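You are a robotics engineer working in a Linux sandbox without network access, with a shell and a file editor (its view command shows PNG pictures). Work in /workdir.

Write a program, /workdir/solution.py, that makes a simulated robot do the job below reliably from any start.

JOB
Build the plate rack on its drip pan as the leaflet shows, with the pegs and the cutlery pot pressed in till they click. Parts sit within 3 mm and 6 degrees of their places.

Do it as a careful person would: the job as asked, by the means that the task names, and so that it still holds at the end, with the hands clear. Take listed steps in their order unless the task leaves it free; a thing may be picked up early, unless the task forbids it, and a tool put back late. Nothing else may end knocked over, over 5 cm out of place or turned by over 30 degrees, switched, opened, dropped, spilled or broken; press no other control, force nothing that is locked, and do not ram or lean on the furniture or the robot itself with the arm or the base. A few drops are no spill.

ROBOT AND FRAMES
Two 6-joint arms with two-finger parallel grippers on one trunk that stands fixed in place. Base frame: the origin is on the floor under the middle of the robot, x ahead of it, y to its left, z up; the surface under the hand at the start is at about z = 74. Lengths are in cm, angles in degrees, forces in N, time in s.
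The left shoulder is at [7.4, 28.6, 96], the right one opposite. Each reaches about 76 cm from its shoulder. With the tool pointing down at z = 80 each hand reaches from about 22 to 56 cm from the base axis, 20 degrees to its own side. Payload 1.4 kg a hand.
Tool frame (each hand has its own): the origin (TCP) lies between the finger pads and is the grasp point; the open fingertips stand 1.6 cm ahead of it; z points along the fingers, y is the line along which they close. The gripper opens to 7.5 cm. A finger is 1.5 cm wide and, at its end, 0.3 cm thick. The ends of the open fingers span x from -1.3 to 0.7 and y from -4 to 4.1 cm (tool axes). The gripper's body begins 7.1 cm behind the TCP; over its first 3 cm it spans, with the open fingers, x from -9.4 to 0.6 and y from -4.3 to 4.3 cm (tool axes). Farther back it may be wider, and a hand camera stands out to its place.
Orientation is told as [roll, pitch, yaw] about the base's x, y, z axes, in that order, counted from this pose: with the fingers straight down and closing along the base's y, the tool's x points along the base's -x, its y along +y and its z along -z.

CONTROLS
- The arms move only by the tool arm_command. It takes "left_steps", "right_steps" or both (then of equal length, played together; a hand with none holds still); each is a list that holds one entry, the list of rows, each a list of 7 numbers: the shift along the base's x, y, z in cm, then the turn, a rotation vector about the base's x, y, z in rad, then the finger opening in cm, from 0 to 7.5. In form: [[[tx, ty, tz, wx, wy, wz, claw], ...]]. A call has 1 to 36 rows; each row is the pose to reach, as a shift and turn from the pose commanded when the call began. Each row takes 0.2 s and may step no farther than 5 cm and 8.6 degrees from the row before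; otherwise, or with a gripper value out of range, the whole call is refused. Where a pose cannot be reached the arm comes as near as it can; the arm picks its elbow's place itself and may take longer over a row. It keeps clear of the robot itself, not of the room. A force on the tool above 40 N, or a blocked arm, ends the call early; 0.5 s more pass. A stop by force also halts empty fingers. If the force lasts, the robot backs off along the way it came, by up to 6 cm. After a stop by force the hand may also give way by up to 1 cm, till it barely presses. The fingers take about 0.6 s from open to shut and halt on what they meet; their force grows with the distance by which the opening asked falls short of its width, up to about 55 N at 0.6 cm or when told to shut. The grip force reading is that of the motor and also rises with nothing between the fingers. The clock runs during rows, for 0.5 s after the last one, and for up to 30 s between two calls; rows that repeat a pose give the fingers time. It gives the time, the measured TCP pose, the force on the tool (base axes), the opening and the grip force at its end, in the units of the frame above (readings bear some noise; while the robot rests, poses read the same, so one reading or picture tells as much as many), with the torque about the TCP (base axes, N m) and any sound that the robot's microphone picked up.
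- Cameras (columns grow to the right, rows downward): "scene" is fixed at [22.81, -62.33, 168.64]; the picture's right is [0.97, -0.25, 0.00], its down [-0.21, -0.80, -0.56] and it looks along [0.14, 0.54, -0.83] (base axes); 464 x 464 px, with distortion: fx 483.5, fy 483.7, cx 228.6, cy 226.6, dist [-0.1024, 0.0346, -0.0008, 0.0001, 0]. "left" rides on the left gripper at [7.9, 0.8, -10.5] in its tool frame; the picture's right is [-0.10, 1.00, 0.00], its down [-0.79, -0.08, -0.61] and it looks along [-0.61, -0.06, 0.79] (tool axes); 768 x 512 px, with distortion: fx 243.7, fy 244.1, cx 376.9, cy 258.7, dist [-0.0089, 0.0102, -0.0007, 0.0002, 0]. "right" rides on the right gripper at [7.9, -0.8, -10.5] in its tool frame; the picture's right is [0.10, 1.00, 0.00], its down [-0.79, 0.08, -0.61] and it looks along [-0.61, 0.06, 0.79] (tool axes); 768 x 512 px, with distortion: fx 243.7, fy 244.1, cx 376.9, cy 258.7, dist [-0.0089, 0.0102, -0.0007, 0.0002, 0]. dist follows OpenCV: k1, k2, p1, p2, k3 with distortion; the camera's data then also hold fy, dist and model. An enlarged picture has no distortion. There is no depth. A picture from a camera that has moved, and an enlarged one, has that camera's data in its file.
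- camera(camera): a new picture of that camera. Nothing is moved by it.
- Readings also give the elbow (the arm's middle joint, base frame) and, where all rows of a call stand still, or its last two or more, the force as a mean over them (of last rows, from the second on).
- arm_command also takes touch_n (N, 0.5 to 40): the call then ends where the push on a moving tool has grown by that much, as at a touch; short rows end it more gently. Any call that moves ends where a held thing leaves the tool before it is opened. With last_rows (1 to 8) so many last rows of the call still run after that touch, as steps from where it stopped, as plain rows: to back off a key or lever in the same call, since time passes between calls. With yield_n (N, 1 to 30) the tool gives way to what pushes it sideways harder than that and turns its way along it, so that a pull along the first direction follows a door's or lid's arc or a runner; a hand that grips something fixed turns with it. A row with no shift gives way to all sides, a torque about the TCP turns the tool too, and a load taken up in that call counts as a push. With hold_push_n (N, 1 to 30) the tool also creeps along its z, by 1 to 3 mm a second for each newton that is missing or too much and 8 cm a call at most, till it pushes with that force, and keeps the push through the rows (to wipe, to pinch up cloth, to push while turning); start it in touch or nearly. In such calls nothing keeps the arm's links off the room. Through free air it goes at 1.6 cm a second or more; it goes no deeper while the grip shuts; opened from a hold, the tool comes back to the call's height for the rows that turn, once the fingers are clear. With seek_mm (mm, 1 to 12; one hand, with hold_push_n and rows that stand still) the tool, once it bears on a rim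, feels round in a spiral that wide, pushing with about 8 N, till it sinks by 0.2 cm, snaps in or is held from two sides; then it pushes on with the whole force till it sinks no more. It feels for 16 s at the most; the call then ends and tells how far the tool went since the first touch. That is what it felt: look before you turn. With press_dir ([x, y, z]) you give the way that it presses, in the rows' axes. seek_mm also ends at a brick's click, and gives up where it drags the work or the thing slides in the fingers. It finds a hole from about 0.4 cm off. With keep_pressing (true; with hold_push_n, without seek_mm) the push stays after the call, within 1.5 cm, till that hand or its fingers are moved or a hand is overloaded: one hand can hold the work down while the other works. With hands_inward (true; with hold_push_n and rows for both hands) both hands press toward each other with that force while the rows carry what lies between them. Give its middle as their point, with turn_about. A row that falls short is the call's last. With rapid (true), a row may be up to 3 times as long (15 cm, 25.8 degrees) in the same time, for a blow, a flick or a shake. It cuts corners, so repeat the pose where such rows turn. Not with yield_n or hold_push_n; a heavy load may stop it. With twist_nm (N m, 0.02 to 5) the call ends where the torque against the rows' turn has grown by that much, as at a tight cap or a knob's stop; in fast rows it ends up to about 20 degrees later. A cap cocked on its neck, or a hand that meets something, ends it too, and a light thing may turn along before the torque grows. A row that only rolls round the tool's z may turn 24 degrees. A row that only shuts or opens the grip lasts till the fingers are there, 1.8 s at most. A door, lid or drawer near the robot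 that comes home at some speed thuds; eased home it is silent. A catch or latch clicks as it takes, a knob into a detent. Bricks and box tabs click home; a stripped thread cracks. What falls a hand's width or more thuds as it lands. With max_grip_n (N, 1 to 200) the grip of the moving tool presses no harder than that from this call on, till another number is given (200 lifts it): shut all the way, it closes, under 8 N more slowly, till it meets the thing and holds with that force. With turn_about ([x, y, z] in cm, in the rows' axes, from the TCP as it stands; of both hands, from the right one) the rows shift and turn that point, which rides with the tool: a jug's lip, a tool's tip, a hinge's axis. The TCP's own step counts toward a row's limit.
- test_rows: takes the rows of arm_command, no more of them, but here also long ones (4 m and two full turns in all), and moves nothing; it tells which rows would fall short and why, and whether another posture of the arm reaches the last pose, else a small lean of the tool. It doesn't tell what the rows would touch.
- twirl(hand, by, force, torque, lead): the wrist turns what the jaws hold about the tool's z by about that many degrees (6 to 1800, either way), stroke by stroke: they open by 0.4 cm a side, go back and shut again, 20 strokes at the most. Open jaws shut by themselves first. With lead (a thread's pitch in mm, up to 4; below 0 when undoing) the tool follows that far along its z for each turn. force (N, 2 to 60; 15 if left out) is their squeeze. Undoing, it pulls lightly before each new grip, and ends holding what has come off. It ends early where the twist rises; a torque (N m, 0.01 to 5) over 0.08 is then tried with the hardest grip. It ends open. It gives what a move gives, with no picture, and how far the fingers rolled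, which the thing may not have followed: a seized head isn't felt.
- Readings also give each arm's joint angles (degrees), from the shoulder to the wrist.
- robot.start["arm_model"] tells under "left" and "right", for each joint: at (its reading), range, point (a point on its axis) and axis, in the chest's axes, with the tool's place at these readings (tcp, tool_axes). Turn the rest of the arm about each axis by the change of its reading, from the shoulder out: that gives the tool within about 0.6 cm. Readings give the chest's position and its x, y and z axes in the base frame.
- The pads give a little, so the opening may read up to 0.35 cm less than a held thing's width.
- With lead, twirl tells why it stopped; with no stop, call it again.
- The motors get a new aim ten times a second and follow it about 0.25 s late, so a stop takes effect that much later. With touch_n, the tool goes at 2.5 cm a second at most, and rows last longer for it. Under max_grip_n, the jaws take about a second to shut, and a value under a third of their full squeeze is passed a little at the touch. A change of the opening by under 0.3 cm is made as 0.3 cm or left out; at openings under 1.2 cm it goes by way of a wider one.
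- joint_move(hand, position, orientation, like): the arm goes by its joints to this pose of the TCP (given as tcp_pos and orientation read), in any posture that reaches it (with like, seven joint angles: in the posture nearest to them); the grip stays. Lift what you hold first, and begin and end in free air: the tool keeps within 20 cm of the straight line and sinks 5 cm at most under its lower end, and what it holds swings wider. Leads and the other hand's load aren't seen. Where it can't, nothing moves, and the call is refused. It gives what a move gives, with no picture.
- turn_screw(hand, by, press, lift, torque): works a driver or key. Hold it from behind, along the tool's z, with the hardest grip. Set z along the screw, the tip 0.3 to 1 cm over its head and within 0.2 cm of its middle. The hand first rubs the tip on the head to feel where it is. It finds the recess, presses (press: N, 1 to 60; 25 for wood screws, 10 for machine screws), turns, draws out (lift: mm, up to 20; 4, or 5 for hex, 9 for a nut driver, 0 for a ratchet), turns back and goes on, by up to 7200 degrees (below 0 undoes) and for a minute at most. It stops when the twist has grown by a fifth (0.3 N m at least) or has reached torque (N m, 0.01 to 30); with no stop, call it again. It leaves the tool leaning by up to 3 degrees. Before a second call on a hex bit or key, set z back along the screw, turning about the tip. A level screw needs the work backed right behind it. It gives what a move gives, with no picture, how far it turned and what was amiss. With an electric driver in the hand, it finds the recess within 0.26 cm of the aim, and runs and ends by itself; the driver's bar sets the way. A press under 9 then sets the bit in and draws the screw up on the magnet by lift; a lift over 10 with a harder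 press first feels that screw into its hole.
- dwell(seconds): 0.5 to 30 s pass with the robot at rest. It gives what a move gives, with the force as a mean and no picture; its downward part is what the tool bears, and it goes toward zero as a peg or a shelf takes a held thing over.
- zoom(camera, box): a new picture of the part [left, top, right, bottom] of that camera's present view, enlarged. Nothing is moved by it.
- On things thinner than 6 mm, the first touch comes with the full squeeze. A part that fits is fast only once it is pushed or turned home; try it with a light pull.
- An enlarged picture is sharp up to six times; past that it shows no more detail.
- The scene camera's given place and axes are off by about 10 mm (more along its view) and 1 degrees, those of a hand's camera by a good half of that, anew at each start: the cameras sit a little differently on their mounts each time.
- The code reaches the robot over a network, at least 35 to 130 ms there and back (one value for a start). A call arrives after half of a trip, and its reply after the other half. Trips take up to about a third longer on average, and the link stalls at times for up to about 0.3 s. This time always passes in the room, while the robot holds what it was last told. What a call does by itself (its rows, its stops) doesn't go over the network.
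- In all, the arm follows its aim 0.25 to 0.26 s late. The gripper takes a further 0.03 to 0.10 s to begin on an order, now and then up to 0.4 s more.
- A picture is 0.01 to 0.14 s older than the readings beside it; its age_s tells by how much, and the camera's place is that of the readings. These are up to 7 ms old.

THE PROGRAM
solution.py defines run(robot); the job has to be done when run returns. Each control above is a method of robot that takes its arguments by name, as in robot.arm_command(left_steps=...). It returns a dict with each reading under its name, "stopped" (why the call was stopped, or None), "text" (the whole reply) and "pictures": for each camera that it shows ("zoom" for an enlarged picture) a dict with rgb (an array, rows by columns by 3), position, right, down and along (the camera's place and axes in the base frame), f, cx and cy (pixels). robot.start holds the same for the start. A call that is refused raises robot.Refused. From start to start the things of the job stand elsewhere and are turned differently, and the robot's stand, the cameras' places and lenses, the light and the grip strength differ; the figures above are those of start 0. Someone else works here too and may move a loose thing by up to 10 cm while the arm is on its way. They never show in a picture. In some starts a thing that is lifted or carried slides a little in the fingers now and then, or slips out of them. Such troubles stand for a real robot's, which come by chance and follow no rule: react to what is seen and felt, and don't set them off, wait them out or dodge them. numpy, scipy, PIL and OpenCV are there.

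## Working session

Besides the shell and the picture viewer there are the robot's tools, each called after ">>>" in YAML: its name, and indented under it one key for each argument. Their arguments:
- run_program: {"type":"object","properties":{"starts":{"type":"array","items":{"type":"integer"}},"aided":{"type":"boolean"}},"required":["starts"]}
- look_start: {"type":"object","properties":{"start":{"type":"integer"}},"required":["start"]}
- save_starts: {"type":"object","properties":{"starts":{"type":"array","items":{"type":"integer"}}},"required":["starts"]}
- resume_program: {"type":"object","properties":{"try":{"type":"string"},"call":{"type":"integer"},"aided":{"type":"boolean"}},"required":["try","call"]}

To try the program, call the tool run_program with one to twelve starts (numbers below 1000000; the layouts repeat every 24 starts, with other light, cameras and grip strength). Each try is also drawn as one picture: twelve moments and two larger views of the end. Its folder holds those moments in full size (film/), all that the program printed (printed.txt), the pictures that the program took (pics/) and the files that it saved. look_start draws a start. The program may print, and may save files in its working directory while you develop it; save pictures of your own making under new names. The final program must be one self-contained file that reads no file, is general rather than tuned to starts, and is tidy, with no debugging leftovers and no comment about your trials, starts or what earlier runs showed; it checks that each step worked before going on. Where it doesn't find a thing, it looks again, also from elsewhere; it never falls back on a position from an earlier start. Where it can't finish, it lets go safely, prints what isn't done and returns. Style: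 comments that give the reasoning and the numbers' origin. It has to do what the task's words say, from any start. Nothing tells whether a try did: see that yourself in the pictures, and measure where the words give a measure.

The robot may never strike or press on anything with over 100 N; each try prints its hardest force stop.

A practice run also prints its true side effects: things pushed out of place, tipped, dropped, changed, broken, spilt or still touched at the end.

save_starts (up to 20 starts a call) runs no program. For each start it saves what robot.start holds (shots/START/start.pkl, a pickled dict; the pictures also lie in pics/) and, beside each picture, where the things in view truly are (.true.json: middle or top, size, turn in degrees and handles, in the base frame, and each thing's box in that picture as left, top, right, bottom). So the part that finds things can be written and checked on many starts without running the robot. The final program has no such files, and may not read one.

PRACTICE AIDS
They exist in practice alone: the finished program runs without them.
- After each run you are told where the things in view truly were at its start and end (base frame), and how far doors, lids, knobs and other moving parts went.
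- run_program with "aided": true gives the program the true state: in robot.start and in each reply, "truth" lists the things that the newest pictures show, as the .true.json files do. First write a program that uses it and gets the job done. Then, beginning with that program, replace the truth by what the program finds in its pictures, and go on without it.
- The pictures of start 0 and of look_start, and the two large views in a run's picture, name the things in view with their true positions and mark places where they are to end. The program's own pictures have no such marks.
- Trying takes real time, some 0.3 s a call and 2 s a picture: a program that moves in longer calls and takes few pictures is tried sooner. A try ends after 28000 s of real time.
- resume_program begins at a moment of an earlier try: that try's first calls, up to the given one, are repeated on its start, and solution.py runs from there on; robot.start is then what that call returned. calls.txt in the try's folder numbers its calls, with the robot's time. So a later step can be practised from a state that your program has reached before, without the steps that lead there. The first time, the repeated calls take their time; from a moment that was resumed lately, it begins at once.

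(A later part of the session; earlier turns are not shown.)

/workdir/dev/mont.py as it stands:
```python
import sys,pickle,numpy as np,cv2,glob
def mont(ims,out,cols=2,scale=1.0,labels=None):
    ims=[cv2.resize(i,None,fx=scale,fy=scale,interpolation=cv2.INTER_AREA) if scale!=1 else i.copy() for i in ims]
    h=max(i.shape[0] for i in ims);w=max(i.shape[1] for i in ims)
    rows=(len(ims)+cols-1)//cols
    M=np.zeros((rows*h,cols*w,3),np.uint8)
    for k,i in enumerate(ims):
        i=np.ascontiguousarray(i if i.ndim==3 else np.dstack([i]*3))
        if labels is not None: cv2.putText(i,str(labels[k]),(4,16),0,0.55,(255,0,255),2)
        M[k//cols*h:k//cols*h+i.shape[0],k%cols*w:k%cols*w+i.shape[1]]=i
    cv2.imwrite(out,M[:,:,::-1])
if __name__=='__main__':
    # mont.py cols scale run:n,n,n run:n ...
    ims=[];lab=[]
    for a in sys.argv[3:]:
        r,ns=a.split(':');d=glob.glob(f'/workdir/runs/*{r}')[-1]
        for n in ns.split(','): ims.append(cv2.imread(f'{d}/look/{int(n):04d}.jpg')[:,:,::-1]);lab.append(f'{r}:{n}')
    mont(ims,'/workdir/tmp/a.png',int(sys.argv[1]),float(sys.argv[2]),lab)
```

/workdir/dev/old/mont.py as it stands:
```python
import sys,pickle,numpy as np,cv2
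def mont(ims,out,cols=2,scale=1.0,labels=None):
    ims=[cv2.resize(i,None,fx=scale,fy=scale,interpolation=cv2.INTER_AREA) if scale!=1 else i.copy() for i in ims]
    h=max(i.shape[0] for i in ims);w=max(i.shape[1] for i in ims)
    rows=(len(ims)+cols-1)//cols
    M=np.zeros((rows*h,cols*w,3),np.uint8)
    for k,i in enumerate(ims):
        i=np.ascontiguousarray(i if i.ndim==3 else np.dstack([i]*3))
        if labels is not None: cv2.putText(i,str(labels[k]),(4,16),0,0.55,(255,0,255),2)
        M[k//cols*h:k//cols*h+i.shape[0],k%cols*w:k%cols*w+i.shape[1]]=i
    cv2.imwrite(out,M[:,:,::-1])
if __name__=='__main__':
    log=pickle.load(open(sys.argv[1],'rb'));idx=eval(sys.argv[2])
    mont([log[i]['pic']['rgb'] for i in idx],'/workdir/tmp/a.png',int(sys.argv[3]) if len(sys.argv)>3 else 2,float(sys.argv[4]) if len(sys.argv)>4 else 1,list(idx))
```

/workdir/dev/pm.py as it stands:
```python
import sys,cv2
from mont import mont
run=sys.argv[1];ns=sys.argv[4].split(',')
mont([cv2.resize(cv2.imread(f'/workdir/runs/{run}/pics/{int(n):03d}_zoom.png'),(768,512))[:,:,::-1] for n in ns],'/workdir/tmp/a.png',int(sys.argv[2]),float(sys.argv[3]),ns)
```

View /workdir/tmp/a.png

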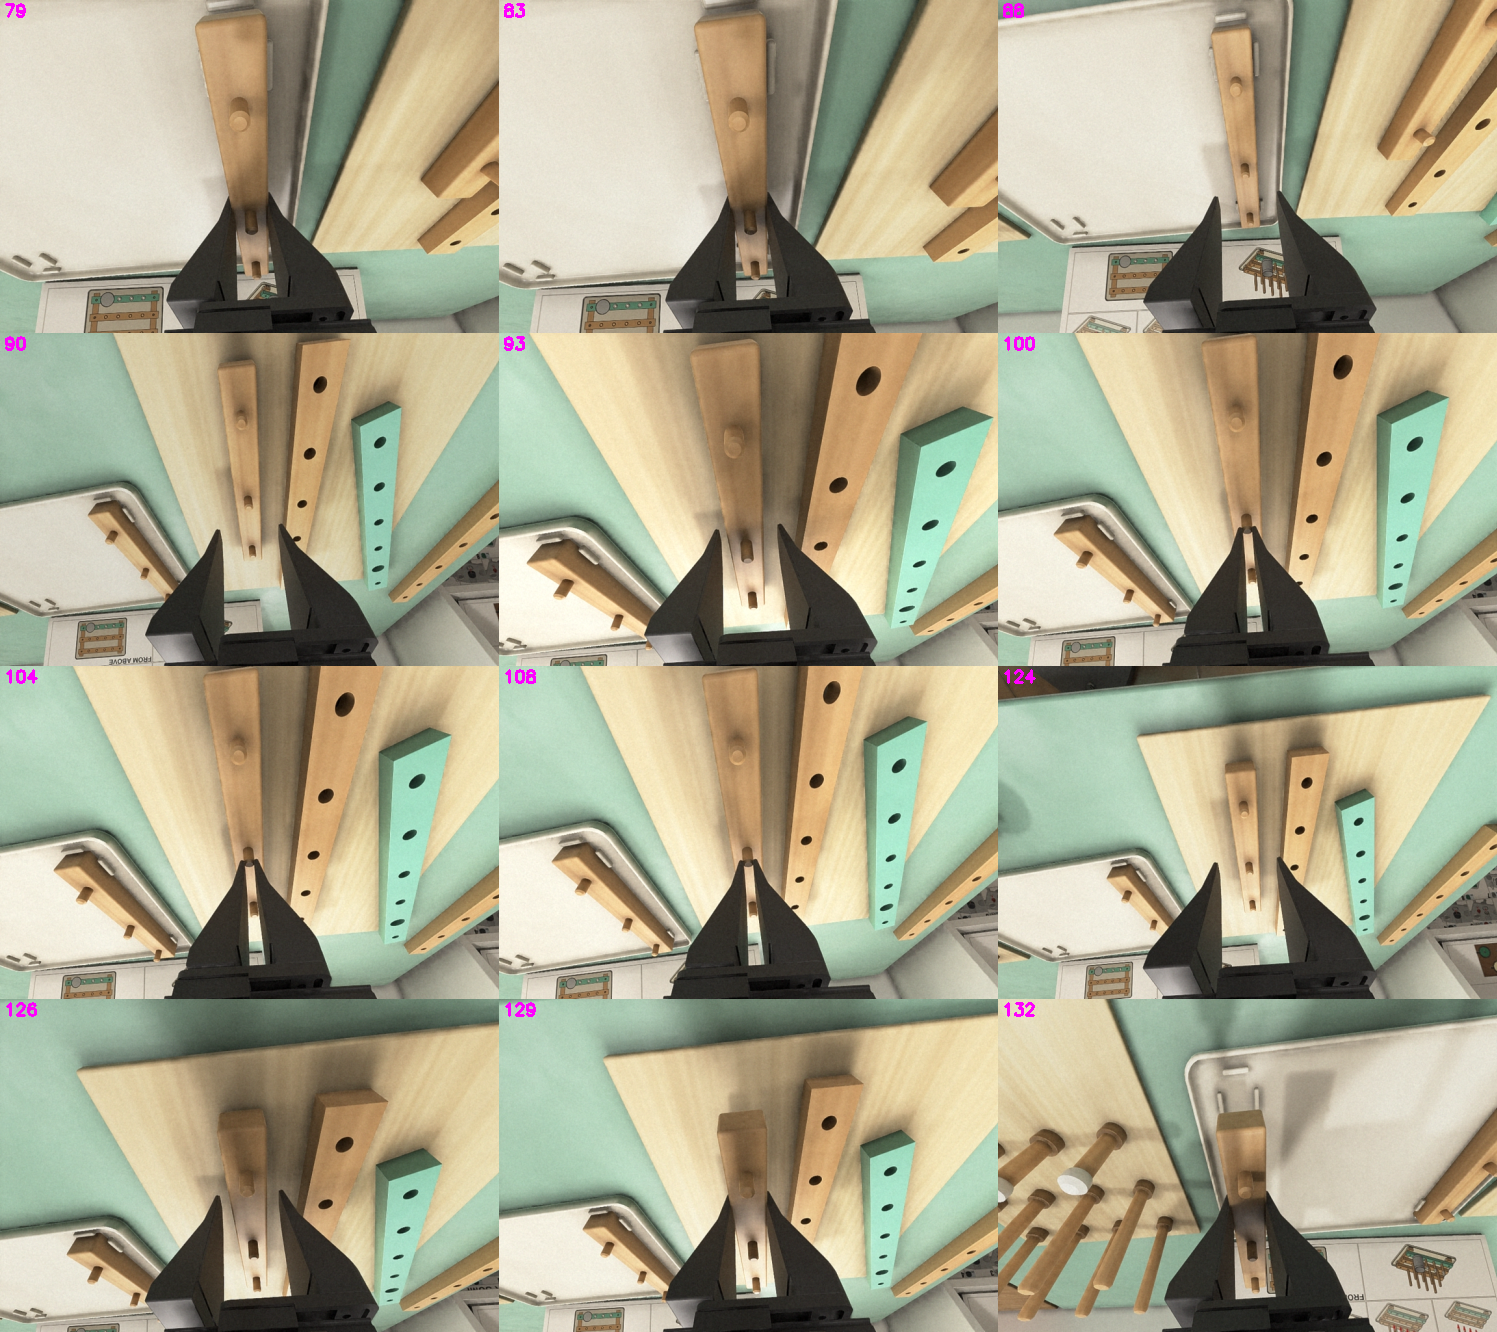

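```bash
cd /workdir/dev && ls ../runs/034_start148/pics | grep png | sed -n 48,72p | tr '\n' ' '; python pm.py 034_start148 3 0.65 134,136,138,140,145,149,152,154,158,161,163,170 && echo ok
```

```text
136_zoom.png 138_zoom.png 140_zoom.png 145_zoom.png 149_zoom.png 152_zoom.png 154_zoom.png 158_zoom.png 161_zoom.png 163_zoom.png 170_zoom.png 175_zoom.png 177_zoom.png 180_zoom.png 184_zoom.png 186_zoom.png 189_zoom.png 191_zoom.png 197_zoom.png 202_zoom.png 204_zoom.png 206_zoom.png 210_zoom.png 213_zoom.png 215_zoom.png ok
```

View /workdir/tmp/a.png

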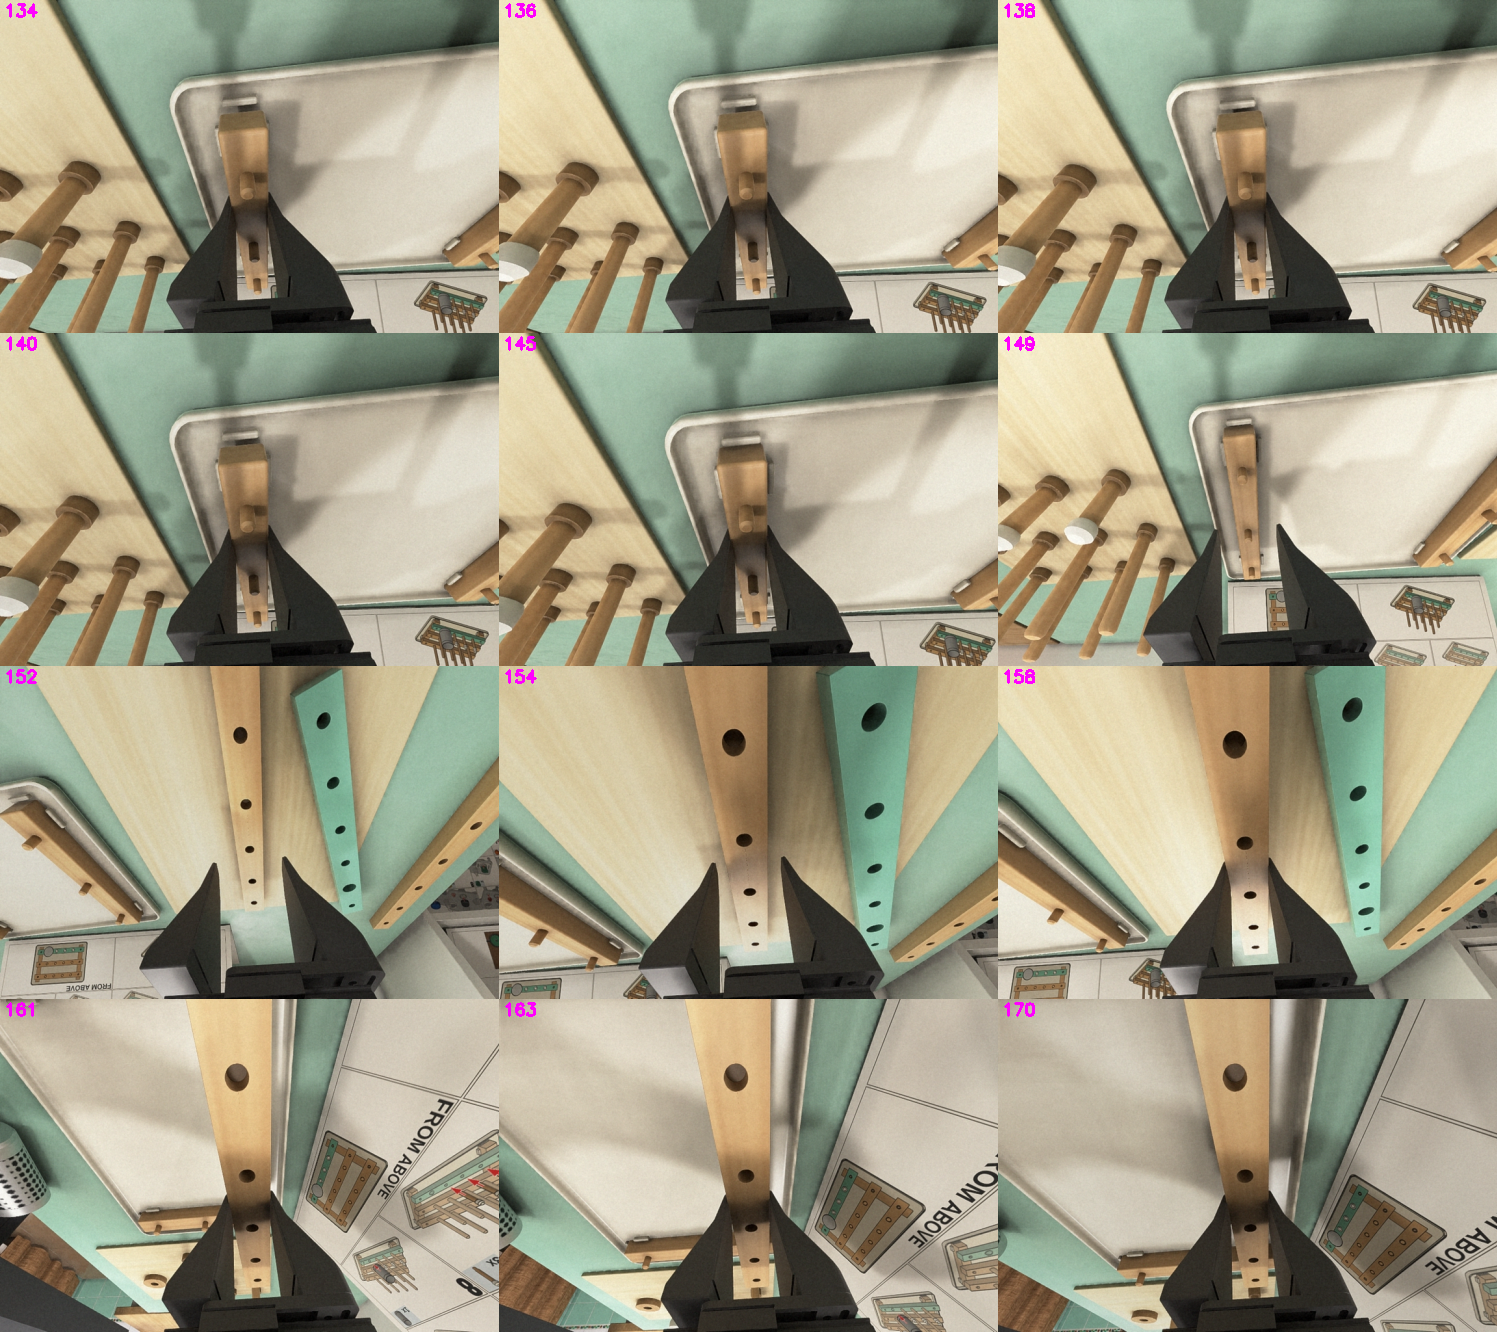

